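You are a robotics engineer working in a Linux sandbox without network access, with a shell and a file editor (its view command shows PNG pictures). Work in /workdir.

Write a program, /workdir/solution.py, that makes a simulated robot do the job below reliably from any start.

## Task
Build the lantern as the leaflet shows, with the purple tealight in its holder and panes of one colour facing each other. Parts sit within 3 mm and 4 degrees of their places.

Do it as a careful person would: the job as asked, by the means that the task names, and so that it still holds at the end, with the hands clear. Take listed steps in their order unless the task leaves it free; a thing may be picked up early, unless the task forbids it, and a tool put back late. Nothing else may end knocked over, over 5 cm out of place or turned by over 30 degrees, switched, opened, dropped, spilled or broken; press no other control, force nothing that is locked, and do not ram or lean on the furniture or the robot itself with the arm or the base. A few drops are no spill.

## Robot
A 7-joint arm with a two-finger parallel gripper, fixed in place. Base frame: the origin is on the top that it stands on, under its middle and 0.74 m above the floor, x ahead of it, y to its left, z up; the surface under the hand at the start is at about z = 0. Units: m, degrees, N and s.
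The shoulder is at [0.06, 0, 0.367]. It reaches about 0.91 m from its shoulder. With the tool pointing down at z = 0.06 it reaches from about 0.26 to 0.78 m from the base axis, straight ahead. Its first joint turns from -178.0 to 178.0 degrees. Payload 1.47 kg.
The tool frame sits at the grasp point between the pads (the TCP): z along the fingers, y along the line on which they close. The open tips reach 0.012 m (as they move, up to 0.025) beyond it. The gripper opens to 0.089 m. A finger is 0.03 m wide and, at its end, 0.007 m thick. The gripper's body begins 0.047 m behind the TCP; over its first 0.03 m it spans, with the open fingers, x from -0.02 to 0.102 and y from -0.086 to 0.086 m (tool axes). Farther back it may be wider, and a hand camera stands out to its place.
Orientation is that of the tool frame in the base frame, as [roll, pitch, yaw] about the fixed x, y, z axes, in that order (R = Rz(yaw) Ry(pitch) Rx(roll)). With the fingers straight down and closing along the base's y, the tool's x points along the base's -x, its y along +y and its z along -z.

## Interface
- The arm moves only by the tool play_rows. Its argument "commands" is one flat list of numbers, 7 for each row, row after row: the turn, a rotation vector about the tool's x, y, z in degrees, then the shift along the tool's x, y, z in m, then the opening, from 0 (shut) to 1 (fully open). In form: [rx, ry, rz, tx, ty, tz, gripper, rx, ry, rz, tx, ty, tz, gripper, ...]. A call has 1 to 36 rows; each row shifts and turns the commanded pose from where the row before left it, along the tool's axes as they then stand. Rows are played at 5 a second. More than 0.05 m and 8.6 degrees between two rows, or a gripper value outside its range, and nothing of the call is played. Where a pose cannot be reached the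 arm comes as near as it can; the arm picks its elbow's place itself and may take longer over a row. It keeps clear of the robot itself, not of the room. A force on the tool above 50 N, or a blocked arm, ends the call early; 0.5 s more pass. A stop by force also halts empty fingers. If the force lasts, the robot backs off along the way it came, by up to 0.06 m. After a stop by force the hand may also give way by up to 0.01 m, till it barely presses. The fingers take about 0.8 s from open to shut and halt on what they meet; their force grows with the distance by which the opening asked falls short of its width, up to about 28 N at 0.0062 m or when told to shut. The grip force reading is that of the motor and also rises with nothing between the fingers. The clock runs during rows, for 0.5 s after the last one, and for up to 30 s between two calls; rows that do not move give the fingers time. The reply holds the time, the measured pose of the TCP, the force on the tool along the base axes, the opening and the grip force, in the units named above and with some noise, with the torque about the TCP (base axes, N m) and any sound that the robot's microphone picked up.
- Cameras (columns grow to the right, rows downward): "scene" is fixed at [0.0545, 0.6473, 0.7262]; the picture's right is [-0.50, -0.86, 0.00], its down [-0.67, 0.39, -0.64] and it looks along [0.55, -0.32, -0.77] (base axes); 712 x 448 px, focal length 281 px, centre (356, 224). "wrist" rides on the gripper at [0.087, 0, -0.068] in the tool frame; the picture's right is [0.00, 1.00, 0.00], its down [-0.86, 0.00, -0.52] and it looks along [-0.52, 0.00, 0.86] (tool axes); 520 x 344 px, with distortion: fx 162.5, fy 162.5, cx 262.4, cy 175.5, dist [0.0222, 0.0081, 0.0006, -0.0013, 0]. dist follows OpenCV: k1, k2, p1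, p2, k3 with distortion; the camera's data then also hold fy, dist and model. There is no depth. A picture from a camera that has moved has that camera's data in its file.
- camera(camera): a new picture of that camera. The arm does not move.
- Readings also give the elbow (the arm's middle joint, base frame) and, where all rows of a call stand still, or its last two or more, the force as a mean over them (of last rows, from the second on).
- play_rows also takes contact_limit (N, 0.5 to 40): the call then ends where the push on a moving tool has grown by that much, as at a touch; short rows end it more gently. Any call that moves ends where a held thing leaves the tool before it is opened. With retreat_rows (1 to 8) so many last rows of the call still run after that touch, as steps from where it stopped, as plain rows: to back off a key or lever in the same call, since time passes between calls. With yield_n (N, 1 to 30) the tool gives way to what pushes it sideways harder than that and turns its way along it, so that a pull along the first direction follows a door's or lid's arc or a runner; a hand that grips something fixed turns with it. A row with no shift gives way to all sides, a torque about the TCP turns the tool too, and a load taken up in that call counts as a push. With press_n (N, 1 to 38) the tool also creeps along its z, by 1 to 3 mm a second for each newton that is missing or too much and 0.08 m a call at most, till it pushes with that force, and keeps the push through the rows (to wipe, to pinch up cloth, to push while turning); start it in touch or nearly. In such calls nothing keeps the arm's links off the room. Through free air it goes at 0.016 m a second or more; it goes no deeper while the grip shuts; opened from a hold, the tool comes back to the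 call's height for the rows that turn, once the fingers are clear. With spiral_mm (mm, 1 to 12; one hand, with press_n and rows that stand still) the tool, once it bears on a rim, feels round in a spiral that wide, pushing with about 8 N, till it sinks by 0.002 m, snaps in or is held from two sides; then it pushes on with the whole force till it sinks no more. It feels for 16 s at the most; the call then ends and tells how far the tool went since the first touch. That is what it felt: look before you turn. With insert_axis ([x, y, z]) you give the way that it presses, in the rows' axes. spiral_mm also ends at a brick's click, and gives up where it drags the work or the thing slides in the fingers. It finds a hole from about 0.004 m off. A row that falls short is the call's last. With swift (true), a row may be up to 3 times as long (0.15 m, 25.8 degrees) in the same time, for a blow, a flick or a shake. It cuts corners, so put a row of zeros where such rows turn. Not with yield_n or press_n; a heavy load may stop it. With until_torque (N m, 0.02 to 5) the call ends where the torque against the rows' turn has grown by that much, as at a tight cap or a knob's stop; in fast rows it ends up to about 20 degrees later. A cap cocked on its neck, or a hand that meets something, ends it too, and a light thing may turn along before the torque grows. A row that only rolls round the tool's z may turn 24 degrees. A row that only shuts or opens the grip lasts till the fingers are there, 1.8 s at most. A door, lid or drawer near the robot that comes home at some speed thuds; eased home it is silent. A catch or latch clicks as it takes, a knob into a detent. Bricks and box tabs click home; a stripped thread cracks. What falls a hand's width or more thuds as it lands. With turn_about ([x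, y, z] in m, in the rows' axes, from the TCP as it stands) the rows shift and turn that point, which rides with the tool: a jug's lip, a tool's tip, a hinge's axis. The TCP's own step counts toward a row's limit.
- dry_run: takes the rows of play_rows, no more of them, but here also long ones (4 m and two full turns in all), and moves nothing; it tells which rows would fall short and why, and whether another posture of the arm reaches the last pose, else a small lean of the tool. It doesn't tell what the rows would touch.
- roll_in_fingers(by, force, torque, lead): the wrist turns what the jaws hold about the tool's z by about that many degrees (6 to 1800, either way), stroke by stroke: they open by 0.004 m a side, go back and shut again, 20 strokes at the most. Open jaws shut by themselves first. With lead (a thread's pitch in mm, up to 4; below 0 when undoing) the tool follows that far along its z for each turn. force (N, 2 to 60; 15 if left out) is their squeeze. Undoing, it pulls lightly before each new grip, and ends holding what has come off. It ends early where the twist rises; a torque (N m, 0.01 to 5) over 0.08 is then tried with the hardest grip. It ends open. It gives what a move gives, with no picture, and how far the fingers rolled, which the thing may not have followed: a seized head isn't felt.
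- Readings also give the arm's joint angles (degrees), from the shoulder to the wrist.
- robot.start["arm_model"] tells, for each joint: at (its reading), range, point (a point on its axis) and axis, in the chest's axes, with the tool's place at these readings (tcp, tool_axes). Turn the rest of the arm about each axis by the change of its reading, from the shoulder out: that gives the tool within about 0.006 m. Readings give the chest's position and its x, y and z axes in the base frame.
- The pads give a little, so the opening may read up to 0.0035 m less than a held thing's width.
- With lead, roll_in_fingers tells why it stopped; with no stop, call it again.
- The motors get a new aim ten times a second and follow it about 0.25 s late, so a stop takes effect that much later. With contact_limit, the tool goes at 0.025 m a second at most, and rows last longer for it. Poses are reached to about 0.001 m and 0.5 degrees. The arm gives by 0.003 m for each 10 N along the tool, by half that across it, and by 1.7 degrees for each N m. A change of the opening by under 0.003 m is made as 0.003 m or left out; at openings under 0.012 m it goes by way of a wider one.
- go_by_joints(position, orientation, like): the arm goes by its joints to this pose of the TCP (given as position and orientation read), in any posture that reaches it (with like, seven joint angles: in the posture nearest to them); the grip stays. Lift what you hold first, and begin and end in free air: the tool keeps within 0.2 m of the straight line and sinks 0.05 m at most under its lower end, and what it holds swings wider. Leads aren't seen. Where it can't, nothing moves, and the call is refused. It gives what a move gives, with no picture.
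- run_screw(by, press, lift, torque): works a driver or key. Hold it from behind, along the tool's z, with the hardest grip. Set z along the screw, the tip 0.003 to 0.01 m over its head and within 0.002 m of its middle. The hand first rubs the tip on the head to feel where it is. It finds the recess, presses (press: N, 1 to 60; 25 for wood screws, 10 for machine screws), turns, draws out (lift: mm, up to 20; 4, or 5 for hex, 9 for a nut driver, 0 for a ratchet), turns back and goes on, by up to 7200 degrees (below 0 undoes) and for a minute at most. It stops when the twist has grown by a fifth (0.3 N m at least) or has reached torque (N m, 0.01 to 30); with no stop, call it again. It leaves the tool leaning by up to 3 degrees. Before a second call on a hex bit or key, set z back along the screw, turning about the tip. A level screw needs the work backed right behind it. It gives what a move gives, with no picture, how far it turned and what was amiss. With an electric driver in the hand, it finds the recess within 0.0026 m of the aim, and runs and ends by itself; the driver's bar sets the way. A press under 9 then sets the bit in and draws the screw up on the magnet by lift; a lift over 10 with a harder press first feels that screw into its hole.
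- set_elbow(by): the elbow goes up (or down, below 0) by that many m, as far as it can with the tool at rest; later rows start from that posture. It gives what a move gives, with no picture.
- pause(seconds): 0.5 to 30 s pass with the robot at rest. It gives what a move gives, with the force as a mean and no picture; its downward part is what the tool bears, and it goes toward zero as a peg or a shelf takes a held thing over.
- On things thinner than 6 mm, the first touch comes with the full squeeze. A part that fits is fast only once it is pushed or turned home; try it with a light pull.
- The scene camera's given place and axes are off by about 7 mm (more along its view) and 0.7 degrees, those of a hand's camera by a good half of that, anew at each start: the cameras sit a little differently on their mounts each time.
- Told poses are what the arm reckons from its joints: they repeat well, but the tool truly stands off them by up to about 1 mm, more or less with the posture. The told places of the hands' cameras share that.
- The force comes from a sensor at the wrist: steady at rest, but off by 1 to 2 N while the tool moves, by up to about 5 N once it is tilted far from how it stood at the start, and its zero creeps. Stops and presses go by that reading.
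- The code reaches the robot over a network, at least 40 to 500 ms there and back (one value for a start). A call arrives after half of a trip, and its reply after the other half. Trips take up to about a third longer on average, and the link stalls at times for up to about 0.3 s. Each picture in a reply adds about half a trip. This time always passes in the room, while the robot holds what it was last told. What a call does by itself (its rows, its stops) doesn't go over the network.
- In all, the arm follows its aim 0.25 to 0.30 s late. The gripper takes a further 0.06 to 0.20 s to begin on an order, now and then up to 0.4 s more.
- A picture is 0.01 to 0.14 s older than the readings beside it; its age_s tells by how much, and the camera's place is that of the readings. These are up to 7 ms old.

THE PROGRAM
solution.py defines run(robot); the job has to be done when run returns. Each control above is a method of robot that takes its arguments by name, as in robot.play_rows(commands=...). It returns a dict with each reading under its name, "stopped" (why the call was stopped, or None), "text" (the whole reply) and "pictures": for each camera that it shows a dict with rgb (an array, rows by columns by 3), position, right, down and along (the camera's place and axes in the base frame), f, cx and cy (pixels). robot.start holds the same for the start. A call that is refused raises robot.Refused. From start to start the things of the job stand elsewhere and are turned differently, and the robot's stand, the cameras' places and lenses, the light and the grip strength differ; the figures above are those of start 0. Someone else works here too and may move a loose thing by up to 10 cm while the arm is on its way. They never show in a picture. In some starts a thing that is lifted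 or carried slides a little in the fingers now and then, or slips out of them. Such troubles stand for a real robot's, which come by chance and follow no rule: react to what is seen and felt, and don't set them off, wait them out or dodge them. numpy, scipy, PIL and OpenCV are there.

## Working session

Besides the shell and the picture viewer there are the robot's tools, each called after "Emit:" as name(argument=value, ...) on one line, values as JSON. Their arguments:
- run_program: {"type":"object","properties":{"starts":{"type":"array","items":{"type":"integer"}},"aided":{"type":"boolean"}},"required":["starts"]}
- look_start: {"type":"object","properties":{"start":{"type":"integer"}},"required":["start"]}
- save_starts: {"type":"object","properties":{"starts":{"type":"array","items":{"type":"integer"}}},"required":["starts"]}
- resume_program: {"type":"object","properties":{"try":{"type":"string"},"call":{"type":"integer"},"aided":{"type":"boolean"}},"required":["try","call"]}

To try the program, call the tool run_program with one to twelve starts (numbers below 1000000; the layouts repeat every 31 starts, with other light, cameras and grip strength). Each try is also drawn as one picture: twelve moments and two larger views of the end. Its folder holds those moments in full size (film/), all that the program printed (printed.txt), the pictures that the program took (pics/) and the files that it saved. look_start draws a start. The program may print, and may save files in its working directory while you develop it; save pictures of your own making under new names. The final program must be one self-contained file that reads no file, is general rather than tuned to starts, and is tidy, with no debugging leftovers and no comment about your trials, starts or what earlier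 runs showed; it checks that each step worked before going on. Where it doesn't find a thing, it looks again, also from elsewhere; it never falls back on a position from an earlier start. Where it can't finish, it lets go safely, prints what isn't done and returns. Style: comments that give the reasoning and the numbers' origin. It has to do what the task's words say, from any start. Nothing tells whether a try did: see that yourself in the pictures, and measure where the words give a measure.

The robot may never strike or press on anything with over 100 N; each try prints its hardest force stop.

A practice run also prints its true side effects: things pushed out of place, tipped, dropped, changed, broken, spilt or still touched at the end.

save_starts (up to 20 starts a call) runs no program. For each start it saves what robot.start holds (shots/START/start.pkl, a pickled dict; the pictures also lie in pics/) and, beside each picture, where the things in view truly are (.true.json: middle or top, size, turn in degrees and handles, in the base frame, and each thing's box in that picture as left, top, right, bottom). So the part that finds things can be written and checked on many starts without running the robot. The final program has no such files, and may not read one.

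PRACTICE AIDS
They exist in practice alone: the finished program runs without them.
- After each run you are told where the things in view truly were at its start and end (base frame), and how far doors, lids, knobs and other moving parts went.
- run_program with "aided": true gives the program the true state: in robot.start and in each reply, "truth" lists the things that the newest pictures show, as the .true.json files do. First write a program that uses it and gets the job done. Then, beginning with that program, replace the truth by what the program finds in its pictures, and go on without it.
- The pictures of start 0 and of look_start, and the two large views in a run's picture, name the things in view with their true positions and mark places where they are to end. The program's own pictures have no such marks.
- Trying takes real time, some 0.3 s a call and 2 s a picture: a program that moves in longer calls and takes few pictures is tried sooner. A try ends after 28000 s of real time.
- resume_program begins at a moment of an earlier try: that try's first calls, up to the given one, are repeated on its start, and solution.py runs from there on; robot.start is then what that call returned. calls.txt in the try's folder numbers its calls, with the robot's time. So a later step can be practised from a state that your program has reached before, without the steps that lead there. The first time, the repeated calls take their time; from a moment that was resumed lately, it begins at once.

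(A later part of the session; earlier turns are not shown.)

```bash
cd /workdir && cat src/30_view.py src/40_parts.py
```

```text
# --------------------------------------------------------------------------
# Pictures, and fitting a part's edges to them
# --------------------------------------------------------------------------

def camera_pose(picture):
    T = shift(*picture["position"])
    axes = np.column_stack([picture["right"], picture["down"], picture["along"]])
    T[:3, :3] = Rotation.from_matrix(axes).as_matrix()
    return T


class View:
    """A picture, where it was taken from, and the boxes of the hand that stood in it."""

    def __init__(self, picture, tool, gap, mount_error):
        self.rgb = picture["rgb"].astype(np.float32)
        self.told = camera_pose(picture)
        self.tool = tool
        self.hand = tool @ hand_boxes(gap)[:-1]
        self.mount_error = mount_error      # shared by all views of one camera
        self.focal = np.array([picture["f"], picture.get("fy", picture["f"])])
        self.centre = np.array([picture["cx"], picture["cy"]])
        self.distortion = np.array(picture.get("dist", np.zeros(5)), float)

    @property
    def pose(self):
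        return self.told @ nudge(self.mount_error)

    @property
    def eye(self):
        return self.pose[:3, 3]

    @property
    def pinhole(self):
        return np.vstack([np.c_[np.diag(self.focal), self.centre], (0, 0, 1)])

    def unhidden(self, boxes):
        """A picture without distortion that is 0 on the hand and on the boxes, and else 1."""
        rows, columns = self.rgb.shape[:2]
        pixels = lattice(np.arange(0.5, columns, 2), np.arange(0.5, rows, 2), 1.0)
        far = apply(self.pose, 2 * pixels @ inverse(self.pinhole).T)
        shown = ~hidden(self.eye, far, [*self.hand, *boxes]).reshape(-1, (rows + 1) // 2).T
        return cv2.resize(shown.astype(np.float32), (columns, rows))

    def moved(self, tool):
        """The same camera with the hand at another pose, to tell what it would see from there."""
        other, step = copy.copy(self), tool @ inverse(self.tool)
        other.tool, other.told, other.hand = tool, step @ self.told, step @ self.hand
        return other

    def project(self, points):
        T = self.pose
        local = (np.asarray(points) - T[:3, 3]) @ T[:3, :3]
        depth = np.maximum(local[..., 2], 1e-3)
        x, y = local[..., 0] / depth, local[..., 1] / depth
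        k1, k2, p1, p2, k3 = self.distortion
        r = np.minimum(x * x + y * y, 6.0)      # beyond the corners the lens model folds back
        radial = 1 + r * (k1 + r * (k2 + r * k3))
        bent = np.stack([x * radial + 2 * p1 * x * y + p2 * (r + 2 * x * x),
                         y * radial + 2 * p2 * x * y + p1 * (r + 2 * y * y)], -1)
        return bent * self.focal + self.centre

    def colours(self, points):
        pixels = self.project(points)
        return np.stack([ndimage.map_coordinates(self.rgb[..., c], [pixels[..., 1], pixels[..., 0]],
                                                 order=1) for c in range(3)], -1)

    def sees(self, points, boxes=()):
        """Which points are in the picture and behind neither the hand nor the boxes."""
        pixels = self.project(points)
        inside = ((pixels > 4) & (pixels < np.array(self.rgb.shape[1::-1]) - 5)).all(1)
        inside &= (points - self.eye) @ self.pose[:3, 2] > 0.01
        return inside & ~hidden(self.eye, points, [*self.hand, *boxes])


def box_edges(body, eye, spacing, keep=0.9):
    """Points on the edges of a box that show from `eye`: rows of [point, tangent, outward].

    `outward` points off the box along its outline, and is zero on a crease between two faces.
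    """
    local = apply(inverse(body), eye)
    half = np.linalg.norm(body[:3, :3], axis=0)
    axes = body[:3, :3] / half
    rows = []
    for along in range(3):
        i, j = (along + 1) % 3, (along + 2) % 3
        count = max(2, int(2 * keep * half[along] / spacing))
        spots = np.linspace(-1, 1, count + 1) * min(keep, 1 - MM / half[along])
        for si, sj in itertools.product((-1, 1), repeat=2):
            front_i, front_j = si * local[i] > 1, sj * local[j] > 1
            if not (front_i or front_j):
                continue
            points = np.zeros((count + 1, 3))
            points[:, along], points[:, i], points[:, j] = spots, si, sj
            outward = sj * axes[:, j] * (not front_j) + si * axes[:, i] * (not front_i)
            rows.append(np.c_[apply(body, points), np.tile([*axes[:, along], *outward], (count + 1, 1))])
    return np.vstack(rows)


def ring_edges(radius, z, eye=None, side=0, count=36, outward=1.0):
    """Points on a circle, all of it or its half toward (side 1) or away from (side -1) `eye`."""
    angle = np.linspace(0, 2 * np.pi, count, endpoint=False)
    radial = np.c_[np.cos(angle), np.sin(angle), 0 * angle]
    rows = np.c_[radius * radial + (0, 0, z), np.cross((0, 0, 1), radial), outward * radial]
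    return rows[side * (radial @ eye - radius) > 0.02] if side else rows


def find_edges(view, T, rows, tone, reach):
    """Looks across each model edge, `reach` pixels either way, for the edge in the picture.

    Returns the pixels found, the directions looked along, and a weight (0 where none is).
    `tone` is a mix of red, green and blue that is higher on the part than beside it.
    """
    world = apply(T, rows[:, :3])
    pixels = view.project(world)
    along, outward = (view.project(world + 1e-4 * rows[:, k:k + 3] @ T[:3, :3].T) - pixels
                      for k in (3, 6))
    normal = along[:, ::-1] * (1, -1) / (np.linalg.norm(along, axis=1, keepdims=True) + 1e-12)
    normal *= np.where((normal * outward).sum(1) < 0, -1, 1)[:, None]
    offsets = np.arange(-reach - 0.75, reach + 0.8, 0.25)
    grid = (pixels[:, None] + offsets[:, None] * normal[:, None]).astype(np.float32)
    profile = cv2.remap(view.rgb, grid[..., 0], grid[..., 1], cv2.INTER_CUBIC)
    drop, offsets = profile[:, :-4] - profile[:, 4:], offsets[2:-2]
    strength = np.linalg.norm(drop, axis=2)
    if tone is not None:
        outline = rows[:, 6:].any(1)
        strength[outline] = drop[outline] @ np.array(tone) / np.linalg.norm(tone)
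    before, middle, after = strength[:, :-2], strength[:, 1:-1], strength[:, 2:]
    # Grain gives steps of about 3 grey levels a pixel; a real edge has 5 or more.
    peaks = np.where((middle >= before) & (middle > after) & (middle > 5), middle, 0)
    best = np.argmax(np.sqrt(peaks) * np.exp(-0.5 * (offsets[1:-1] / reach) ** 2), 1)
    a, b, c, peak = (v[np.arange(len(rows)), best] for v in (before, middle, after, peaks))
    offset = offsets[1:-1][best] + 0.125 * np.clip((a - c) / np.minimum(a - 2 * b + c, -1e-6), -1, 1)
    return pixels + offset[:, None] * normal, normal, np.minimum(peak / 15, 1)


def solve_robustly(residuals, x, spread, scale):
    """A few Gauss-Newton steps with Cauchy weights, and a pull toward x = 0 by `spread`."""
    for _ in range(3):
        errors, weights = residuals(x)
        J = np.column_stack([(residuals(x + d)[0] - errors) * 100 for d in np.diag(spread) / 100])
        weights = weights / (1 + (errors / scale) ** 2)
        H = J.T @ (J * weights[:, None]) + np.eye(len(x))
        x = x - spread * np.linalg.solve(H, J.T @ (weights * errors) + x / spread)
    return x


def shown_edges(kind, T, view, screens):
    """The points on a part's edges that a view shows."""
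    rows = kind.edges(apply(inverse(T), view.eye))
    return rows[view.sees(apply(T, rows[:, :3]), screens)]


# How many pixels to look for an edge, round by round. A pixel is 1.2 mm in a close look.
NARROW, WIDE = (5, 3, 2, 1.5), (10, 6, 4, 3, 2, 1.5, 1.5)


def fit(kind, guess, views, spread, screens=(), reaches=NARROW, pivot=None, mount_spread=None):
    """Fits a part's pose to its edges in the views; returns it and the share of edges found.

    `spread` tells how far the guess may be off along and about the axes of `pivot` (m and
    degrees; the part's middle if left out); `screens` are boxes that may hide it. With
    `mount_spread`, the error of the camera's told place is fitted too, and kept.
    """
    spread = np.r_[spread, mount_spread] if mount_spread else np.array(spread, float)
    pivot = guess @ shift(z=kind.middle) if pivot is None else pivot
    mount_error, on_pivot = views[0].mount_error, inverse(pivot) @ guess
    x = np.r_[np.zeros(6), mount_error][:len(spread)]

    def placed(x):
        if mount_spread:
            mount_error[:] = x[6:]
        return pivot @ nudge(x) @ on_pivot

    def residuals(x):
        T = placed(x)
        errors = [((view.project(apply(T, points)) - pixels) * normal).sum(1)
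                  for view, points, pixels, normal, _ in found]
        return np.concatenate(errors), np.concatenate([f[4] for f in found])

    for reach in reaches:
        T, found = placed(x), []
        for view in views:
            rows = shown_edges(kind, T, view, screens)
            if len(rows):
                found.append((view, rows[:, :3], *find_edges(view, T, rows, kind.tone, reach)))
        if sum(len(f[1]) for f in found) < 12:
            return guess, 0.0
        x = solve_robustly(residuals, x, spread, reach / 4)
    errors, weights = residuals(x)
    return placed(x), float(np.mean((np.abs(errors) < 0.7) & (weights > 0)))


# --------------------------------------------------------------------------
# The kit. Sizes were measured in close-ups; each part's origin is the middle of its underside.
# --------------------------------------------------------------------------

DARK = (-1.0, -1.0, -1.0)
CORNER = 0.046          # the posts stand this far from the lantern's middle, both ways
QUARTERS = (0, 90, 180, 270)
ALL_ROUND = range(0, 360, 15)
SLIGHT = (0, 10, -10, 20, -20, 30, -30)
STEEP = (*SLIGHT, 40, 50, 60)       # the other way, the camera meets the table at 35 degrees

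# The tool's pose in a part's frame, what the jaws close on, their gap going in, and a cost.
Grip = namedtuple("Grip", "pose width opening cost")


def grips(places, width, pitches, spare=0.010, cost=0.0):
    """Grips with the jaws along y of each place, and the fingers' lowest corner level with it.

    The more the hand is pitched, the nearer that corner comes to the place, so that the pads
    cover the part as far down as they do with an upright hand.
    """
    found = []
    for place, pitch in itertools.product(places, pitches):
        corner = np.copysign(FINGER_WIDTH / 2, pitch)
        aside = corner * max(0.0, 1 - abs(pitch) / 45) ** 2
        pose = place @ shift(x=-aside) @ hand_down(0, pitch) @ shift(corner, 0, -fingertip(width))
        found.append(Grip(pose, width, min(FULL_GAP, width + 2 * spare), cost + abs(pitch) / 10))
    return found


def turned(angles, pose=np.eye(4)):
    return [turn(z=angle) @ pose for angle in angles]


def outline_edges(body, eye, spacing):
    rows = box_edges(body, eye, spacing)
    return rows[rows[:, 6:].any(1)]


class Kind:
    """What is known of one sort of thing.

    boxes     its outline, for finding it and for keeping clear of it
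    material  its colour; `tone` is a mix of red, green and blue that is higher on it than round it
    tilts     the angles about its x at which it may lie; `yaws` and `levels` give the rest
    spread    how far a pose found by colour may be off, along and about its own axes
    alike     the turns about its z that leave it the same; `flip` does so end over end
    footing   the piece of rack that holds it while it stands
    entry     how far it goes into its seat from the first touch
    slack     how far short of its seat it may stop and yet be in, since it can slide in the fingers
    push      the force in N at which lowering it ends
    lift      how far it is raised before it is carried off
    drops     the heights over its seat from which it may be let go
    stands    the tilts at which it may be set down to be gripped anew
    """
    lift, drops, stands = 0.035, (0.0,), (0,)
    count, tone, footing, flip, alike, push = 1, None, None, None, (0,), 4
    tilts, yaws, levels = (0,), (0,), (0, 0.01, 0.022)
    spread = (0.006, 0.006, 0.006, 10, 10, 6)

    @property
    def middle(self):
        return self.height / 2

    def tilted(self, x=0.0, y=0.0):
        """A turn about its middle."""
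        return shift(z=self.middle) @ turn(x, y) @ shift(z=-self.middle)

    def resting(self, tilt, yaw=0.0):
        """Its pose with its middle over the origin and its lowest corner at z = 0."""
        T = turn(z=yaw) @ self.tilted(tilt)
        return shift(z=-corners(T @ np.array(self.boxes))[:, 2].min()) @ T


class Leaflet(Kind):
    """A card that faces its own -y and leans back on a stand."""
    name, height, material, tone = "leaflet", 0.265, "paper", (1.0, 0, 0)
    boxes = [shift(y=-0.07) @ turn(x=-28) @ box((-0.21, 0.21), (0, 0.006), (0, 0.3))]
    footing = box((-0.21, 0.21), (-0.06, 0.125), (0, 0.012))
    yaws, levels, spread = range(-130, -49, 4), (0,), (0.02, 0.02, 0.0005, 0.1, 0.1, 6)

    def edges(self, eye):
        return outline_edges(self.boxes[0], eye, 0.015)


class Board(Kind):
    name, count, height, material, tone = "board", 2, 0.009, "pine", (1.0, 0, -1.0)
    boxes = [box((-0.11, 0.11), (-0.13, 0.13), (0, 0.009))]
    yaws, levels, spread = range(0, 180, 5), (0,), (0.02, 0.02, 0.0002, 0.05, 0.05, 5)

    def edges(self, eye):
        return outline_edges(self.boxes[0], eye, 0.012)


class Base(Kind):
    name, height, material, tone = "base", 0.026, "slate", DARK
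    boxes = [box((-0.063, 0.063), (-0.063, 0.063), (0.004, 0.026))]     # it stands on 4 mm feet
    yaws, levels, spread = range(0, 90, 6), (0.004,), (0.01, 0.01, 0.0002, 0.05, 0.05, 5)

    def edges(self, eye):
        return box_edges(self.boxes[0], eye, 0.006)


class Lantern(Base):
    """The room that the whole lantern takes, to aim the camera at."""
    name, height = "lantern", 0.14
    boxes = [box((-0.063, 0.063), (-0.063, 0.063), (0, 0.14))]


class Disc(Kind):
    """A round part. Upside down, it is stood on its rim first, and turned on from there."""
    alike, tilts, stands, yaws = ALL_ROUND, (0, 90), (0, 90), range(0, 180, 20)

    def __init__(self, diameter, tips):
        self.boxes = disc(diameter / 2, (0, self.height))
        upside_down = shift(z=self.height - 0.003) @ turn(x=180)
        self.grips = (grips(turned(ALL_ROUND, shift(z=tips)), diameter, STEEP)
                      + grips(turned(ALL_ROUND, upside_down), diameter, STEEP))


class Holder(Disc):
    name, height, material, tone = "holder", 0.014, "brass", (0.35, 0.35, -1.0)
    entry, slack = 0.004, 0.012     # too shallow a seat to be told by touch

    def edges(self, eye):
        rim = ring_edges(0.023, self.height, count=48)
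        far_rim = rim[rim[:, 6:] @ eye < 0.023]
        return np.vstack([far_rim, ring_edges(0.023, 0, eye, 1, count=48),
                          ring_edges(0.0195, 0.006, eye, -1, outward=0)])


class Tealight(Disc):
    name, height, material, tone = "tealight", 0.015, "purple", (0.3, -1.0, 0.7)
    entry, slack = 0.008, 0.0055

    def edges(self, eye):
        return ring_edges(0.0185, self.height)


class Post(Kind):
    """Its grooves face its own -x and -y."""
    name, count, height, material, tone = "post", 4, 0.13, "walnut", DARK
    entry, slack, push = 0.016, 0.008, 9    # it takes some force to slide down the socket's chamfer
    boxes = [box((-0.008, 0.008), (-0.008, 0.008), (0, 0.13))]
    footing = box((-0.016, 0.016), (-0.016, 0.016), (-0.01, 0.015))
    flip, stands = shift(z=0.13) @ turn(*180 * unit(45)), (0, 90)
    tilts, yaws = (0, 30, 60, 90), range(0, 360, 8)
    lying = turned((0, 180), shift(z=-0.006))
    grips = (grips(turned(QUARTERS, shift(z=0.1)), 0.016, SLIGHT)
             + grips([side @ way for side, way in itertools.product(
                 turned(QUARTERS, shift(z=0.105) @ turn(y=90)), lying)], 0.016, STEEP, cost=2))

    def edges(self, eye):
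        return outline_edges(self.boxes[0], eye, 0.003)


class Pane(Kind):
    """Taken by its faces, or by its long edges where it has fallen flat."""
    count, height, alike = 2, 0.105, (0, 180)
    entry, slack = 0.114, 0.012
    drops = 0.0, 0.035, 0.05, 0.065     # held by its edges, it has to slide the last of its way
    boxes = [box((-0.042, 0.042), (-0.0015, 0.0015), (0, 0.105))]
    footing = box((-0.047, 0.047), (-0.009, 0.009), (-0.01, 0.018))
    flip, stands = shift(z=0.105) @ turn(y=180), (90,)
    tilts, yaws = (0, 30, 60, 90), range(0, 360, 8)
    lying = turned((90, 270), shift(z=-0.0015))
    grips = (grips(turned(alike, shift(z=0.08)), 0.003, SLIGHT)
             + grips([face @ way for face, way in itertools.product(
                 turned(alike, shift(z=0.088) @ turn(x=90)), lying)], 0.084, (*SLIGHT, 40), cost=9))

    def __init__(self, colour, tone):
        self.name, self.material, self.tone = colour + " pane", colour, tone

    def edges(self, eye):
        return outline_edges(self.boxes[0], eye, 0.004)


class Frame(Kind):
    """Wider than the jaws, so it is taken by a wall, with one finger in its round hole."""
    name, height, material, tone = "top frame", 0.011, "walnut", DARK
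    entry, slack, push = 0.009, 0.006, 6
    lift = 0.022        # it may lie partly under the pedestal's plate
    slab = box((-0.062, 0.062), (-0.062, 0.062), (0, 0.011))
    boxes = turned(QUARTERS, box((-0.062, 0.062), (0.028, 0.062), (0, 0.011)))
    alike, yaws, levels = QUARTERS, range(0, 90, 6), (0, 0.012, 0.024, 0.135)
    grips = grips([wall @ way for wall, way in itertools.product(
        turned(QUARTERS, shift(0, 0.043, 0.001)), turned((0, 180)))], 0.038, SLIGHT, spare=0.005)

    def edges(self, eye):
        return np.vstack([box_edges(self.slab, eye, 0.006), ring_edges(0.028, 0.011, outward=0)])


class Cap(Kind):
    name, height, material = "cap", 0.045, "copper"
    entry, slack = 0.007, 0.005
    boxes = disc(0.038, (0, 0.024)) + disc(0.009, (0.024, 0.045))
    alike, levels = ALL_ROUND, (0, 0.01, 0.022, 0.137)
    grips = grips(turned(ALL_ROUND, shift(z=0.029)), 0.02, STEEP)

    def edges(self, eye):
        return np.vstack([ring_edges(0.038, 0.008), ring_edges(0.009, 0.045, count=16)])


LEAFLET, BOARD, BASE, LANTERN = Leaflet(), Board(), Base(), Lantern()
# The fingertips stay 1 mm above the rim of the recess that each disc goes into.
HOLDER, TEALIGHT = Holder(0.046, tips=0.005), Tealight(0.038, tips=0.008)
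POST, FRAME, CAP = Post(), Frame(), Cap()
ORANGE, GREEN = Pane("orange", (0.4, 0.0, -1.0)), Pane("green", (-1.0, 0.2, 0.0))


class Part:
    """One thing, where it was last seen."""

    def __init__(self, kind, pose):
        self.kind, self.pose = kind, pose

    @property
    def boxes(self):
        return list(self.pose @ np.array(self.kind.boxes))

    @property
    def footing(self):
        standing = self.kind.footing is not None and lean(self.pose) < 6
        return [self.pose @ self.kind.footing] if standing else []

    @property
    def middle(self):
        return apply(self.pose, (0, 0, self.kind.middle))

    @property
    def poses(self):
        """Its pose, and the one end over end if that leaves it the same."""
        return [self.pose] if self.kind.flip is None else [self.pose, self.pose @ self.kind.flip]

    def misfit(self, seat):
        """How far its foot is from a seat, how many degrees it is off, and its pose that way up."""
        pose = min(self.poses, key=lambda pose: distance(pose, seat))
        off = inverse(seat) @ pose
        angle = min(np.linalg.norm(rotvec(off @ turn(z=angle))) for angle in self.kind.alike)
        return distance(pose, seat), lean(off) if self.kind.alike is ALL_ROUND else angle, pose

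    def level(self):
        """Lays it exactly on the table or a board, if it is seen to lie there within 2.5 mm."""
        axis = np.argmax(np.abs(self.pose[2, :3]))
        tilt = np.degrees(np.cross(self.pose[:3, axis] * np.sign(self.pose[2, axis]), (0, 0, 1)))
        flat = shift(*self.middle) @ turn(*tilt) @ shift(*-self.middle)
        seen = corners(self.boxes)
        for height in (0, BOARD.height):
            step = shift(z=height - apply(flat, seen)[:, 2].min()) @ flat
            if np.abs(apply(step, seen) - seen).max() < 0.0025 and seen[:, 2].max() < 0.06:
                self.pose = step @ self.pose
                return
        self.pose = shift(z=max(0.0, -seen[:, 2].min() - MM)) @ self.pose


def carried(kind, grip):
    """A held part's boxes in the tool's frame."""
    return inverse(grip.pose) @ np.array(kind.boxes)


def opaque(parts):
    """The boxes that hide what is behind them; panes are seen through."""
    return [b for part in parts if not isinstance(part.kind, (Pane, Board)) for b in part.boxes]


def face_grooves(pose, views, others):
    """Turns a post's pose by quarters so that its -x and -y are the faces with the dark stripe.

    Also returns how clear that is: the stripe's depth on the less clear pair of faces.
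    """
    along = np.linspace(0.03, 0.115, 12)
    stripes = np.zeros((4, 2))
    for view, (face, angle) in itertools.product(views, enumerate(QUARTERS)):
        T = pose @ turn(z=angle)
        eye = apply(inverse(T), view.eye)
        square_on = eye[0] / np.hypot(*eye[:2])
        middle, left, right = (apply(T, lattice(0.008, y, along)) for y in (0, -0.005, 0.005))
        seen = view.sees(middle, others)
        if square_on > 0.4 and seen.any():
            middle, left, right = (view.colours(p[seen]).sum(1) for p in (middle, left, right))
            darker = np.median(1 - middle / np.minimum(left, right).clip(1))
            stripes[face] += np.array([darker, 1]) * seen.sum() * square_on ** 2
    # One of two opposite faces has a groove; it reads 30 to 60 % darker, a plain face 0 %.
    grooved = (stripes[:, 0] - 0.12 * stripes[:, 1]) / (stripes[:, 1] + 2)
    score = [grooved[(k + 2) % 4] + grooved[(k + 3) % 4] - grooved[k] - grooved[(k + 1) % 4]
             for k in range(4)]
    return pose @ turn(z=90 * np.argmax(score)), np.abs(grooved[:2] - grooved[2:]).min()
```

```bash
cd /workdir && cat src/50_find.py src/60_cell.py
```

```text
# --------------------------------------------------------------------------
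# Finding things by their colours
# --------------------------------------------------------------------------

TABLE_SIZE = 0.80, 1.20     # measured in the scene pictures


def tints(view):
    """log(red / green), log(blue / green) and log(green): light and shade change only the last."""
    red, green, blue = np.log(cv2.GaussianBlur(view.rgb, (0, 0), 0.7) + 6).transpose(2, 0, 1)
    return np.dstack([red - green, blue - green, green])


def tints_at(view, points):
    return tints(view)[tuple(view.project(points).round().astype(int).T[::-1])]


def table_tint(samples):
    """The table's pale green is the least red of the bright colours under the hand."""
    bright = samples[samples[:, 2] > np.median(samples[:, 2])]
    return np.median(bright[bright[:, 0] <= np.percentile(bright[:, 0], 30)], 0)


def find_table(views, hand):
    """The table top's pose: x points away from the robot and y along the table."""
    cell, count = 0.01, 280
    ticks = (np.arange(count) - count / 2) * cell
    points = np.stack(np.meshgrid(ticks, ticks, [0.0]), -1).reshape(-1, 3)
    votes = np.zeros(len(points), np.float32)
    for view in views:
        seen = view.sees(points, PEDESTAL)
        samples = tints_at(view, points[seen])
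        near = np.linalg.norm(points[seen, :2] - hand[:2, 3], axis=1) < 0.35
        off = np.abs(samples - table_tint(samples[near]))
        # Other colours count little against it, since things stand on the table too.
        votes[seen] += np.where((off < (0.05, 0.06, 0.7)).all(1), 1, -0.15)
    fits = []
    for angle in np.arange(-135, 45):
        M = cv2.getRotationMatrix2D((count / 2, count / 2), float(angle), 1)
        turned = cv2.warpAffine(votes.reshape(count, count), M, (count, count))
        covered = cv2.blur(turned, tuple(round(side / cell) for side in TABLE_SIZE))
        _, score, _, middle = cv2.minMaxLoc(covered)
        fits.append((score, angle, *ticks[list(middle)] - cell / 2))
    _, angle, x, y = max(fits)
    return turn(z=angle) @ shift(x, y) @ turn(z=180 * (x < 0))


# The middle and the spread of each material's tints, less the table's in the same picture.
MATERIALS = {"table": ((0.00, 0.00, -0.1), (0.02, 0.02, 0.4)),
             "wall": ((0.10, -0.01, -0.9), (0.035, 0.035, 0.5)),
             "pine": ((0.21, -0.22, -0.15), (0.05, 0.05, 0.3)),
             "red": ((0.95, 0.00, -1.0), (0.15, 0.06, 0.4)),
             "paper": ((0.08, 0.00, 0.15), (0.03, 0.03, 0.25)),
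             "slate": ((0.05, 0.07, -0.5), (0.02, 0.02, 0.3)),
             "brass": ((0.30, -0.85, -0.4), (0.11, 0.22, 0.5)),
             "purple": ((0.30, 0.36, -0.25), (0.08, 0.1, 0.3)),
             "walnut": ((0.36, -0.22, -0.95), (0.06, 0.08, 0.35)),
             "copper": ((0.54, -0.25, -0.9), (0.08, 0.08, 0.5)),
             "orange": ((0.43, -0.50, -0.55), (0.1, 0.13, 0.3)),
             "green": ((-0.12, -0.38, -0.55), (0.15, 0.09, 0.35))}
CELL = 0.004


def material_shares(view, table):
    """For each material, a picture of how likely each pixel is to show it."""
    points = apply(table, lattice(np.arange(-0.39, 0.4, 0.02), np.arange(-0.59, 0.6, 0.02), 0.0))
    tint = tints(view) - table_tint(tints_at(view, points[view.sees(points, PEDESTAL)]))
    odds = np.array([np.exp(-0.5 * (((tint - middle) / spread) ** 2).sum(2))
                     for middle, spread in MATERIALS.values()], np.float32)
    return dict(zip(MATERIALS, odds / (odds.sum(0) + 0.003)))


def template(kind):
    """Points in a part, weighted up, and points in a shell round it, weighted down."""
    ends = corners(kind.boxes)
    margin = 0.012 if np.ptp(ends[:, 0]) > 0.2 else 0.006
    room = 2 * margin * np.array([1, 1, len(kind.levels) > 1])      # none above, if its level is known
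    low, high = ends.min(0) - room, ends.max(0) + room
    points = np.random.default_rng(0).uniform(low, high, (5000, 3))
    gap = outside(points, kind.boxes)
    inner, outer = points[gap < -MM][:60], points[(gap > margin) & (gap < 2 * margin)][:80]
    weights = np.r_[np.full(len(inner), 1 / len(inner)), np.full(len(outer), -1 / len(outer))]
    return np.vstack([inner, outer]), weights


def colour_share(part, views, screens, table):
    """How much of a part shows its own colour."""
    points, weights = template(part.kind)
    points, shares = apply(part.pose, points[weights > 0]), [0.0]
    for view in views:
        pixels = view.project(points[view.sees(points, screens)]).round().astype(int)
        shares += list(material_shares(view, table)[part.kind.material][pixels[:, 1], pixels[:, 0]])
    return float(np.mean(shares))


class Volume:
    """The space over the table: for each cell, the share of views that show a material there."""

    def __init__(self, views, table, materials, screens):
        self.views, self.screens = views, screens
        self.corner = table @ shift(-TABLE_SIZE[0] / 2, -TABLE_SIZE[1] / 2)
        size = [round(side / CELL) for side in (*TABLE_SIZE, 0.28)]
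        sums = np.zeros((*size[::-1], len(materials) + 1), np.float32)
        for view in views:
            shares, shown = material_shares(view, table), view.unhidden(screens)
            picture = np.dstack([shares[material] for material in materials] + [shown])
            picture = cv2.undistort(picture, view.pinhole, view.distortion) * shown[..., None]
            for level, layer in enumerate(sums):
                plane = inverse(view.pose) @ self.corner @ shift(z=level * CELL)
                M = view.pinhole @ plane[:3, [0, 1, 3]] * (CELL, CELL, 1)
                layer += cv2.warpPerspective(picture, M, size[:2],
                                             flags=cv2.INTER_LINEAR | cv2.WARP_INVERSE_MAP)
        # The extra view in the divisor makes a cell count for less where few views see it.
        self.shares = {m: sums[..., i] / (sums[..., -1] + 1) for i, m in enumerate(materials)}

    def candidates(self, kind, tilt):
        """Parts at this tilt with much of their colour inside and little round them, best first."""
        points, weights = template(kind)
        rows, columns = self.shares[kind.material].shape[1:]
        pad = 70        # cells; more than the leaflet's half diagonal
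        padded = np.pad(self.shares[kind.material], pad, mode="edge")
        stances = [shift(z=level) @ kind.resting(tilt, yaw)
                   for yaw, level in itertools.product(kind.yaws, kind.levels)]
        scores = np.zeros((len(stances), rows, columns), np.float32)
        for stance, score in zip(stances, scores):
            cells = np.round(apply(stance, points) / CELL).astype(int) + pad
            for weight, (x, y, z) in zip(weights, cells):
                cv2.scaleAdd(padded[z, y:y + rows, x:x + columns], weight, score, score)
        best = scores.max(0)
        apart = max(7, int(np.ptp(corners(kind.boxes), axis=0)[:2].min() / CELL))
        peaks = np.argwhere((best == ndimage.maximum_filter(best, apart)) & (best > 0.05))
        for y, x in sorted(map(tuple, peaks), key=lambda peak: -best[peak]):
            stance = stances[scores[:, y, x].argmax()]
            yield best[y, x], Part(kind, self.corner @ shift(x * CELL, y * CELL) @ stance)

    def sharpen(self, part, screens):
        """Fits a candidate to its edges and returns the share found.

        Colour tells least about the height, and about which side of a board is the longer one.
        """
        kind, fits = part.kind, []
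        reaches = (20, 12, 8, 5, 3) if kind in (LEAFLET, BOARD) else NARROW
        for z, angle in itertools.product((0, -0.011, 0.011) if len(kind.levels) > 1 else (0,),
                                          (0, 90) if kind is BOARD else (0,)):
            guess = Part(kind, shift(z=z) @ part.pose @ turn(z=angle))
            if corners(guess.boxes)[:, 2].min() > -0.006:
                hiding = screens + (guess.footing if kind is not LEAFLET else [])
                fits.append(fit(kind, guess.pose, self.views, kind.spread, hiding, reaches))
        part.pose, share = max(fits, key=lambda found: found[1])
        return share

    def find(self, kind, count, known=(), doubted=()):
        """Up to `count` parts of a kind that don't run into the known ones or each other.

        `doubted` are parts that a closer look has not borne out.
        """
        points, weights = template(kind)

        def free(part, others):
            # The base and the holder have hollows for other parts to sit in.
            taken = [b for other in others if other.kind not in (BASE, HOLDER) for b in other.boxes]
            core = apply(part.pose, points[weights > 0])
            return not taken or np.mean(outside(core, taken) < 0.003) < 0.35

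        def odds(part):
            # A thing can lean or lie in many more ways than stand, so one fits more often by chance.
            tilt = min(lean(part.pose), 180 - lean(part.pose))
            doubts = sum(np.linalg.norm(part.middle - other.middle) < 0.015
                         for other in doubted if other.kind is kind)
            return np.interp(tilt, (20, 30, 70, 85), (1, 0.5, 0.5, 0.75)) * 0.6 ** doubts

        rated, found = [], []
        for tilt in kind.tilts if count else ():
            rough = (pair for pair in self.candidates(kind, tilt) if free(pair[1], known))
            for score, part in itertools.islice(rough, count + 3):
                rating = score * self.sharpen(part, [*self.screens, *opaque(known)])
                part.rating = rating  # DEV
                if rating > 0.035:      # parts in plain view rate 0.12 or more
                    rated.append((-rating * odds(part), part))
        for _, part in sorted(rated, key=by_cost):
            if len(found) < count and free(part, [*known, *found]):
                found.append(part)
        return found

    def free_spots(self):
        """Points of the table top with 70 mm of bare table all round."""
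        bare = np.pad(self.shares["table"][0] > 0.4, 1)
        rows, columns = np.nonzero(ndimage.distance_transform_edt(bare)[1::12, 1::12] * CELL > 0.07)
        return apply(self.corner, np.c_[columns, rows, 0 * rows] * 12 * CELL)


# --------------------------------------------------------------------------
# Moving and looking among the things on the table
# --------------------------------------------------------------------------

TABLE = box((-2, 2), (-2, 2), (-0.1, 0))
# In the table's frame: the wall behind it, a shelf 0.72 m up, and the racks at both its ends.
ROOM = np.array([box((0.38, 0.6), (-0.8, 0.8), (0, 1)), box((0.05, 0.6), (-0.8, 0.8), (0.71, 1)),
                 box((-0.6, 0.6), (0.62, 0.8), (0, 1)), box((-0.6, 0.6), (-0.8, -0.62), (0, 1))])
# Room for things that have not been found: as tall as the leaflet at first, then as a full tray.
TALL, LOW = (box((-2, 2), (-2, 2), (-0.1, z)) for z in (0.28, 0.07))
FINGERS = [0, 1, 3, 4]      # the fingers' ends among the hand's boxes
HOVER = 0.045               # this far over a grip, the fingertips are 15 mm clear of any part


def hover(T, height=HOVER):
    """The tool's pose drawn upward, square to the jaws so that they pass the part's sides."""
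    up = (0, 0, 1) - T[2, 1] * T[:3, 1]
    return shift(*height * up / np.linalg.norm(up)) @ T


class Cell:
    """The robot, and what it knows of the things round it."""

    def __init__(self, robot):
        self.robot, self.arm = robot, Arm(robot)
        self.kinematics = self.arm.kinematics
        self.mount_error = np.zeros(6)
        pictures = robot.start["pictures"]
        self.first_view = View(pictures["wrist"], self.arm.pose, FULL_GAP, self.mount_error)
        scene = View(pictures["scene"], self.arm.pose, FULL_GAP, np.zeros(6))
        self.table = find_table([scene, self.first_view], self.arm.pose)
        self.clutter, self.racks = TALL, []
        self.fixed, self.loose, self.built = [], [], []     # the first built part is the base
        self.held = self.grip = None

    def parts(self, *but):
        return [part for part in self.fixed + self.loose + self.built if part not in but]

    def obstacles(self, *but):
        return np.array([*PEDESTAL, TABLE, *self.table @ ROOM, *self.racks,
                         *(b for part in self.parts(*but) for b in part.boxes)])

    def screens(self, but=None):
        """The boxes that may hide a part."""
        in_hand = list(self.arm.pose @ carried(self.held.kind, self.grip)) if self.held else []
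        return [*PEDESTAL, *self.racks, *opaque(self.parts(but)), *in_hand]

    def outline(self):
        """The boxes that ride with the tool."""
        in_hand = carried(self.held.kind, self.grip) if self.held else []
        return np.array([*hand_boxes(self.arm.gap), *in_hand])

    def elbow_room(self, joints, obstacles):
        """Whether the forearm is clear of all but the pedestal, which the robot minds itself."""
        return (joints is not None
                and clearance(self.kinematics.forearm(joints), obstacles[len(PEDESTAL):]) > 0.01)

    def strain(self, T, grip, obstacles):
        """How awkward it is to grip or let go at a pose; infinite where hand or arm can't."""
        hand = hand_boxes(grip.opening)
        hands = np.array([T @ hand_boxes(grip.width), T @ hand, hover(T, 0.02) @ hand, hover(T) @ hand])
        fingers = clearance(hands[:, FINGERS], obstacles)
        if fingers < -0.0002:
            return np.inf
        body = clearance(np.delete(hands[1:], FINGERS, 1), obstacles)
        if body < 0.004:
            return np.inf
        joints = self.kinematics.solve(T)
        if not self.elbow_room(joints, obstacles) or self.kinematics.solve(hover(T), joints) is None:
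            return np.inf
        # About one point each: 5 mm less room for a finger, 10 mm for the body, a wrist rolled
        # by 130 degrees, and an elbow 10 degrees nearer to straight or 4 degrees to its stop.
        return (max(0.0, 0.01 - fingers) * 200 + (0.03 - body) * 100 + (joints[6] / 130) ** 2
                + max(0.0, 70 - joints[3]) / 10 + max(0.0, joints[3] - 174) / 4)

    def eased(self, T, height):
        """T raised to a height, and drawn into the easy middle of the arm's reach."""
        outward = (T[:3, 3] - self.kinematics.shoulder) * (1, 1, 0)
        radius = np.linalg.norm(outward)
        ease = outward * (np.clip(radius, 0.32, 0.58) / radius - 1)
        return shift(*ease[:2], max(0.0, height - T[2, 3])) @ T

    def climbs(self, T, height):
        """Ways from T up to a height: straight, toward easier reach, or first out from under something."""
        top = self.eased(T, height)
        rise = shift(z=(top - T)[2, 3])
        yield [T, rise @ T]
        for share in (0.0, 0.4, 0.7):
            yield [T, between(T, rise @ T, share), top]
        for length, angle in itertools.product((0.04, 0.08), range(0, 360, 45)):
            aside = shift(*length * unit(angle)) @ T
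            yield [T, aside, rise @ aside]

    def find_way(self, start, goal, outline, obstacles):
        """The lowest clear way to the goal: up in lines, across by the joints, down in lines."""
        kinematics = self.kinematics

        def climb(T, height):
            # A tight end is allowed, as long as the way does not make it tighter.
            margin = min(0.012, clearance(T @ outline, obstacles) - 0.002)
            for way in self.climbs(T, height):
                poses = [P for A, B in zip(way, way[1:]) for P in steps(A, B, 0.012)]
                if (all(clearance(P @ outline, obstacles) > margin for P in poses)
                        and all(self.elbow_room(kinematics.solve(P), obstacles) for P in poses[::-5])):
                    return way
            return None

        def clear(joints):
            boxes = kinematics.forward(joints)[0] @ outline
            return (clearance(boxes, [*obstacles, self.clutter]) > 0.02
                    and self.elbow_room(joints, obstacles))

        for height in np.arange(0.12, 0.41, 0.035):
            up = climb(start, height)
            down = up and climb(goal, height)
            if down:
                ends = kinematics.solve(up[-1]), kinematics.solve(down[-1])
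                if all(map(clear, np.linspace(*ends, int(np.ptp(ends, axis=0).max() / 1.5) + 2))):
                    return up[1:], ends, down[::-1]
        return None

    def travel(self, goal):
        """Goes to the goal; returns False, with nothing moved, if there is no clear way."""
        way = self.find_way(self.arm.aim, goal, self.outline(), self.obstacles())
        if way is None:
            return False
        up, joints, down = way
        self.move(*up)
        # The robot goes the faster the longer the hop, so a load is carried in short ones.
        self.check(self.arm.swing(down[0], *joints, hop_size=12 if self.held else 45))
        self.move(*down[1:])
        return True

    def move(self, *poses):
        for T in poses:
            if not np.allclose(T, self.arm.aim):
                self.check(self.arm.line(T))

    def check(self, stopped):
        if stopped:
            raise Trouble(f"the arm stopped on its way ({stopped})")

    def picture(self):
        picture = self.robot.camera(camera="wrist")["pictures"]["wrist"]
        return View(picture, self.arm.pose, self.arm.gap, self.mount_error)

    def picture_from(self, T):
        """A picture past the open fingers, or None if there is no clear way to that pose."""
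        if not self.travel(T):
            return None
        if self.arm.opening < 1:
            self.arm.grip(FULL_GAP)
        return self.picture()

    def look_at(self, part, side):
        """Takes a picture of a part from about `side` degrees round from straight beyond it.

        Near 45 degrees from above, a round part's outline tells the most about its lean.
        """
        azimuth = self.kinematics.azimuth(part.middle)
        camera = (inverse(self.first_view.tool) @ self.first_view.told)[:3, 3]
        obstacles, options = [*self.obstacles(), self.clutter], []
        screens = self.screens(part) if part.kind is not LANTERN else opaque(self.fixed + self.loose)
        for far, slant, aside, twist, outward in itertools.product(
                (0.17, 0.21, 0.26, 0.32), (45, 30), (0, 25, -25), (0, 45, -45), (0, 25)):
            toward = unit(azimuth + side + aside)
            eye = part.middle + far * (np.sin(np.radians(slant)) * toward
                                       + (0, 0, np.cos(np.radians(slant))))
            T = turn(*-outward * unit(azimuth + 90)) @ hand_down(azimuth + side + aside + twist)
            T[:3, 3] = eye - T[:3, :3] @ camera
            if clearance(T @ hand_boxes(FULL_GAP), obstacles) > 0.022:
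                points = apply(part.pose, part.kind.edges(apply(inverse(part.pose), eye))[::3, :3])
                unseen = 1 - self.first_view.moved(T).sees(points, screens).mean()
                cost = 12 * far - slant / 20 + abs(aside) / 30 + abs(twist) / 90 + outward / 30
                options.append((cost + 6 * unseen, T))
        reachable = (T for _, T in sorted(options, key=by_cost) if self.kinematics.solve(T) is not None)
        return next(filter(None, map(self.picture_from, itertools.islice(reachable, 12))), None)

    def look_round(self, part, sides):
        if wrap(bearing(self.arm.aim[:3, 0]) - self.kinematics.azimuth(self.arm.aim[:3, 3])) > 0:
            sides = sides[::-1]         # begin on the side that the camera is on
        views = [view for view in (self.look_at(part, side) for side in sides) if view]
        if not views:
            raise Trouble(f"there is no room to look at the {part.kind.name}")
        return views

    def look_over_table(self, stagger):
        """Pictures of the whole table top, from an outer and an inner ring above it."""
        ahead, views = bearing(self.table[:3, 0]), []
        outer = [(angle, 0.56, 0, 3) for angle in (-15, 17, 49, 81)]
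        inner = [(angle, 0.38, 155, 8) for angle in (75, 45, 15, -15)]
        for angle, farthest, twist, pitch in outer + inner:
            azimuth = ahead + angle + stagger
            for radius in np.arange(farthest, 0.3, -0.03):
                place = self.kinematics.shoulder * (1, 1, 0) + radius * unit(azimuth) + (0, 0, 0.35)
                T = shift(*place) @ hand_down(azimuth + twist, pitch)
                if clearance(T @ hand_boxes(FULL_GAP), self.table @ ROOM) > 0.025:
                    view = self.picture_from(T)
                    if view:
                        views.append(view)
                        break
        if len(views) < 4:
            raise Trouble("there is no room to look over the table")
        return views
```

```bash
cd /workdir && cat src/65_lookout.py src/70_plan.py
```

```text
class Lookout(Cell):
    """Keeps what is known of the parts true to what the hand's camera shows."""

    def __init__(self, robot):
        super().__init__(robot)
        self.doubted, self.spots = [], []

    @property
    def base(self):
        return self.built[0]

    def survey(self, stagger):
        """Finds everything on the table that is not built in yet."""
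        self.clutter = TALL
        views = self.look_over_table(stagger)
        volume = Volume(views, self.table, ("slate", "paper", "pine", "table"), PEDESTAL)
        self.locate_base(volume)
        leaflet = volume.find(LEAFLET, 1)
        if not leaflet:
            raise Trouble("the leaflet was not found")
        boards = volume.find(BOARD, 2)
        self.fixed, self.spots, self.loose = leaflet + boards, volume.free_spots(), []
        kinds = HOLDER, TEALIGHT, CAP, FRAME, ORANGE, GREEN, POST       # the least mistakable first
        volume = Volume(views, self.table, [*{kind.material for kind in kinds}], [*PEDESTAL, *opaque(leaflet)])
        for kind in kinds:
            count = kind.count - sum(part.kind is kind for part in self.built)
            found = volume.find(kind, count, leaflet + self.built + self.loose, self.doubted)
            note("found", kind.name, *[f"{p.rating:.2f}/{err(p)}" for p in found])
            self.loose += found
            if len(found) < count:
                raise Trouble(f"a {kind.name} was not found")
        # A rack stays when its part is taken, and runs on from one post to the next.
        racks = self.racks + [b for part in self.loose for b in part.footing]
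        posts = [b for part in self.loose if part.kind is POST for b in part.footing]
        racks += [shift(*(B - A)[:3, 3] / 2) @ A
                  for A, B in itertools.combinations(posts, 2) if distance(A, B) < 0.06]
        self.racks = [b for b in racks if any(clearance(b, board.boxes) < 0 for board in boards)]
        self.clutter = LOW

    def locate_base(self, volume):
        found = volume.find(BASE, 1)
        note("found base", *[f"{p.rating:.2f}/{err(p)}" for p in found])
        if self.built:
            # With a lantern on it little of the base shows; the close look that follows decides.
            if found and distance(found[0].pose, self.base.pose) > 0.008:
                spin = bearing((inverse(self.base.pose) @ found[0].pose)[:3, 0])
                self.move_built(found[0].pose @ turn(z=wrap(spin, 90) - spin) @ inverse(self.base.pose))
        elif found:
            self.built = found
            self.calibrate(volume.views)
        else:
            raise Trouble("the base was not found")

    def calibrate(self, views):
        """Fits the base and the error of the camera's told place together.

        The base lies flat on the table, so views from all round leave no doubt about either.
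        The error's spread is that of the camera's mount, from the robot's description.
        """
        self.base.pose, share = fit(BASE, self.base.pose, views, BASE.spread, self.screens(self.base),
                                    WIDE, mount_spread=(0.003, 0.003, 0.007, 0.4, 0.4, 0.4))
        note("calibrated", self.mount_error[:3] * 1000, self.mount_error[3:], share, err(self.base))
        return share

    def move_built(self, step):
        for part in self.built:
            part.pose = step @ part.pose

    def refit_built(self, part, views, reaches=NARROW):
        """Moves the lantern to where one of its flat parts is seen, if enough of that shows."""
        screens = self.screens(part)
        if sum(len(shown_edges(part.kind, part.pose, view, screens)) for view in views) > 25:
            pose, share = fit(part.kind, part.pose, views, BASE.spread, screens, reaches)
            note("  lantern moved", (pose - part.pose)[:3, 3] * 1000, rotvec(pose @ inverse(part.pose))[2], share)
            if share < 0.4:
                raise Trouble("the lantern is not where it was")
            self.move_built(pose @ inverse(part.pose))

    def measure_lantern(self, views=None):
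        """Measures where the base stands and how the posts lean in their sockets."""
        views = views or self.look_round(Part(LANTERN, self.base.pose), (-50, 50))
        self.refit_built(self.base, views, WIDE)
        for post in self.built:
            if post.kind is POST:
                post.pose, share = fit(POST, post.pose, views, (1e-4, 1e-4, 1e-4, 2, 2, 1),
                                       self.screens(post), WIDE, pivot=post.pose @ shift(z=0.008))
                note("  post", apply(inverse(self.base.pose) @ post.pose, (0, 0, 0.13)) * 1000, share, err(post))

    def inspect(self, part):
        """Measures a loose part's pose from close by, and returns the views."""
        kind = part.kind
        views = self.look_round(part, (-120, 0, 120) if kind.alike is ALL_ROUND else (-60, 60))
        self.measure(part, views)
        if kind is not POST:
            return views
        for side in (None, 0, 180, 120, -120):
            if side is not None:
                views += filter(None, [self.look_at(part, side)])
            part.pose, clear = face_grooves(part.pose, views, self.screens(part))
            note("  grooves", clear, err(part))
            if clear > 0.07:
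                return views
        raise Trouble("a post's grooves could not be made out")

    def measure(self, part, views):
        """Fits a part from several guesses, since an edge may be taken for its neighbour."""
        kind, screens = part.kind, self.screens(part)
        spread = (0.005, 0.005, 0.005, 5, 5, 5)
        guesses = [shift(z=z) @ part.pose for z in (0, -0.006, 0.006)]
        if kind.alike is ALL_ROUND:     # these often rest on a board's edge, tilted by up to 25 degrees
            guesses += [part.pose @ kind.tilted(*18 * unit(a)[:2]) for a in range(0, 360, 60)]
            spread = (0.005, 0.005, 0.005, 20, 20, 1)
        elif kind.flip is not None:
            guesses += [part.pose @ shift(z=z) for z in (-0.012, 0.012)]
        fits = [fit(kind, guess, views, spread, screens, reaches)
                for guess, reaches in itertools.product(guesses, (NARROW, WIDE))]
        pose, share = max(fits, key=itemgetter(1))
        note("measured", kind.name, share, "colour", colour_share(Part(kind, pose), views, screens, self.table), err(Part(kind, pose)), len(views))
        if share < 0.45:
            self.doubted.append(part)
            raise Trouble(f"the {kind.name} is not where it was seen")
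        part.pose = pose
        part.level()

    def expect(self, part):
        """Makes sure, with the hand over it, that nobody has moved a part since it was measured."""
        kind, view, screens = part.kind, self.picture(), self.screens(part)
        if len(shown_edges(kind, part.pose, view, screens)) > 25:
            pose, share = fit(kind, part.pose, [view], (0.002, 0.002, 0.002, 2, 2, 2), screens)
            note("  expect", (Part(kind, pose).middle - part.middle) * 1000, share, "colour", colour_share(part, [view], screens, self.table))
            if share < 0.3 or np.linalg.norm(Part(kind, pose).middle - part.middle) > 0.004:
                raise Trouble(f"the {kind.name} has been moved")


# --------------------------------------------------------------------------
# Choosing how to take a part and put it down
# --------------------------------------------------------------------------

# The part's pose now, the grip on it, its pose when put down, and the height it is let go at.
Plan = namedtuple("Plan", "pose grip target drop")


def leaflet_steps():
    """Each kind of part in the leaflet's order, with its places in the base's frame."""
    sockets = turned(QUARTERS, shift(CORNER, CORNER, 0.010))
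    sides = turned(QUARTERS, shift(0, CORNER, 0.026))
    return {HOLDER: [shift(z=0.022)], TEALIGHT: [shift(z=0.028)], POST: sockets, ORANGE: sides[::2],
            GREEN: sides[1::2], FRAME: [shift(z=0.131)], CAP: [shift(z=0.1355)]}


def over(target, grip, entry):
    """The tool's pose with the part 25 mm over the mouth of its seat."""
    return shift(z=entry + 0.025) @ target @ grip.pose


class Planner(Lookout):

    def __init__(self, robot):
        super().__init__(robot)
        self.places = leaflet_steps()       # those that are still open
        self.missed = []                    # the tool's poses at grips that have failed

    def ways_to_take(self, part, obstacles):
        options = []
        for pose, grip in itertools.product(part.poses, part.kind.grips):
            T = pose @ grip.pose
            if T[2, 2] < -0.4:
                misses = sum(distance(T, other) < 0.02 and abs(T[:3, 1] @ other[:3, 1]) > 0.9
                             for other in self.missed)
                # With the jaws level, both fingers reach equally far down the part's sides.
                cost = grip.cost + 6 * abs(T[2, 1]) + 4 * misses + self.strain(T, grip, obstacles)
                options.append((cost, pose, grip))
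        return sorted((option for option in options if option[0] < np.inf), key=by_cost)

    def plans(self, part, targets, obstacles):
        """Plans that bring a part to one of the target poses, the easiest first."""
        kind, options, strains = part.kind, [], {}
        for cost, pose, grip in self.ways_to_take(part, obstacles):
            if len(options) > 20 and cost > min(options, key=by_cost)[0] + 2:
                break
            for target, angle, drop in itertools.product(targets, kind.alike, kind.drops):
                target = target @ turn(z=angle)
                T = shift(z=drop + 0.002) @ target @ grip.pose
                key = (*(T * 1e4).round().flat, grip.width)
                if key not in strains:
                    strains[key] = self.strain(T, grip, obstacles)
                if strains[key] < np.inf:
                    options.append((cost + strains[key] + 100 * drop, Plan(pose, grip, target, drop)))
        note("  plans", len(options), *[option[0] for option in sorted(options, key=by_cost)[:1]])
        return [plan for _, plan in sorted(options, key=by_cost)]

    def has_way(self, part, plan, entry, gone=()):
        """Whether the hand can get to the part, and from there with it to the target."""
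        kind, grip, T = part.kind, plan.grip, plan.pose @ plan.grip.pose
        loaded = np.array([*hand_boxes(grip.width), *carried(kind, grip)])
        return (self.find_way(self.arm.aim, hover(T), hand_boxes(grip.opening), self.obstacles(*gone))
                and self.find_way(hover(T, kind.lift), over(plan.target, grip, entry), loaded,
                                  self.obstacles(part, *gone)))

    def seats(self, kind):
        return [self.base.pose @ place for place in self.places[kind]]

    def plan_to_seat(self, part, gone=()):
        """A plan that brings a part to one of its open seats, once the parts `gone` are away."""
        plans = self.plans(part, self.seats(part.kind), self.obstacles(part, *gone))
        # Neighbours in the list are much alike, so the later tries skip ever more of them.
        tries = [plans[n * n] for n in range(12) if n * n < len(plans)]
        return next((plan for plan in tries if self.has_way(part, plan, part.kind.entry, gone)), None)

    def plan_set_down(self, part):
        """A plan that sets a part on the bare table, so that it can go from there to its seat."""
        kind, obstacles = part.kind, self.obstacles(part)
        spots = self.spots[outside(self.spots, [b for other in self.loose for b in other.boxes]) > 0.09]
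        reach = np.linalg.norm((spots - self.kinematics.shoulder)[:, :2], axis=1)
        order = np.argsort(4 * abs(reach - 0.45) + np.linalg.norm(spots - part.middle, axis=1))
        for spot, tilt in itertools.product(spots[order[:9:3]], kind.stands):
            targets = [shift(*spot) @ kind.resting(tilt, yaw) for yaw in range(0, 360, 45)]
            tried = []
            for plan in self.plans(part, targets, obstacles):
                if len(tried) < 8 and not any(np.allclose(plan.target, T) for T in tried):
                    tried.append(plan.target)
                    if (self.has_way(part, plan, 0)
                            and self.plans(Part(kind, plan.target), self.seats(kind), obstacles)):
                        return plan
        return None

    def in_the_way(self, part):
        """One of the fewest loose parts that have to go before a part can be taken."""
        apart = {other: np.linalg.norm(other.middle - part.middle) for other in self.loose}
        near = [other for other in sorted(apart, key=apart.get)[1:5] if apart[other] < 0.16]
        for size in (1, 2, 3):
            for group in itertools.combinations(near, size):
                if self.plan_to_seat(part, group):
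                    return group[0]
        raise Trouble(f"there is no way to bring the {part.kind.name} to its place")
```

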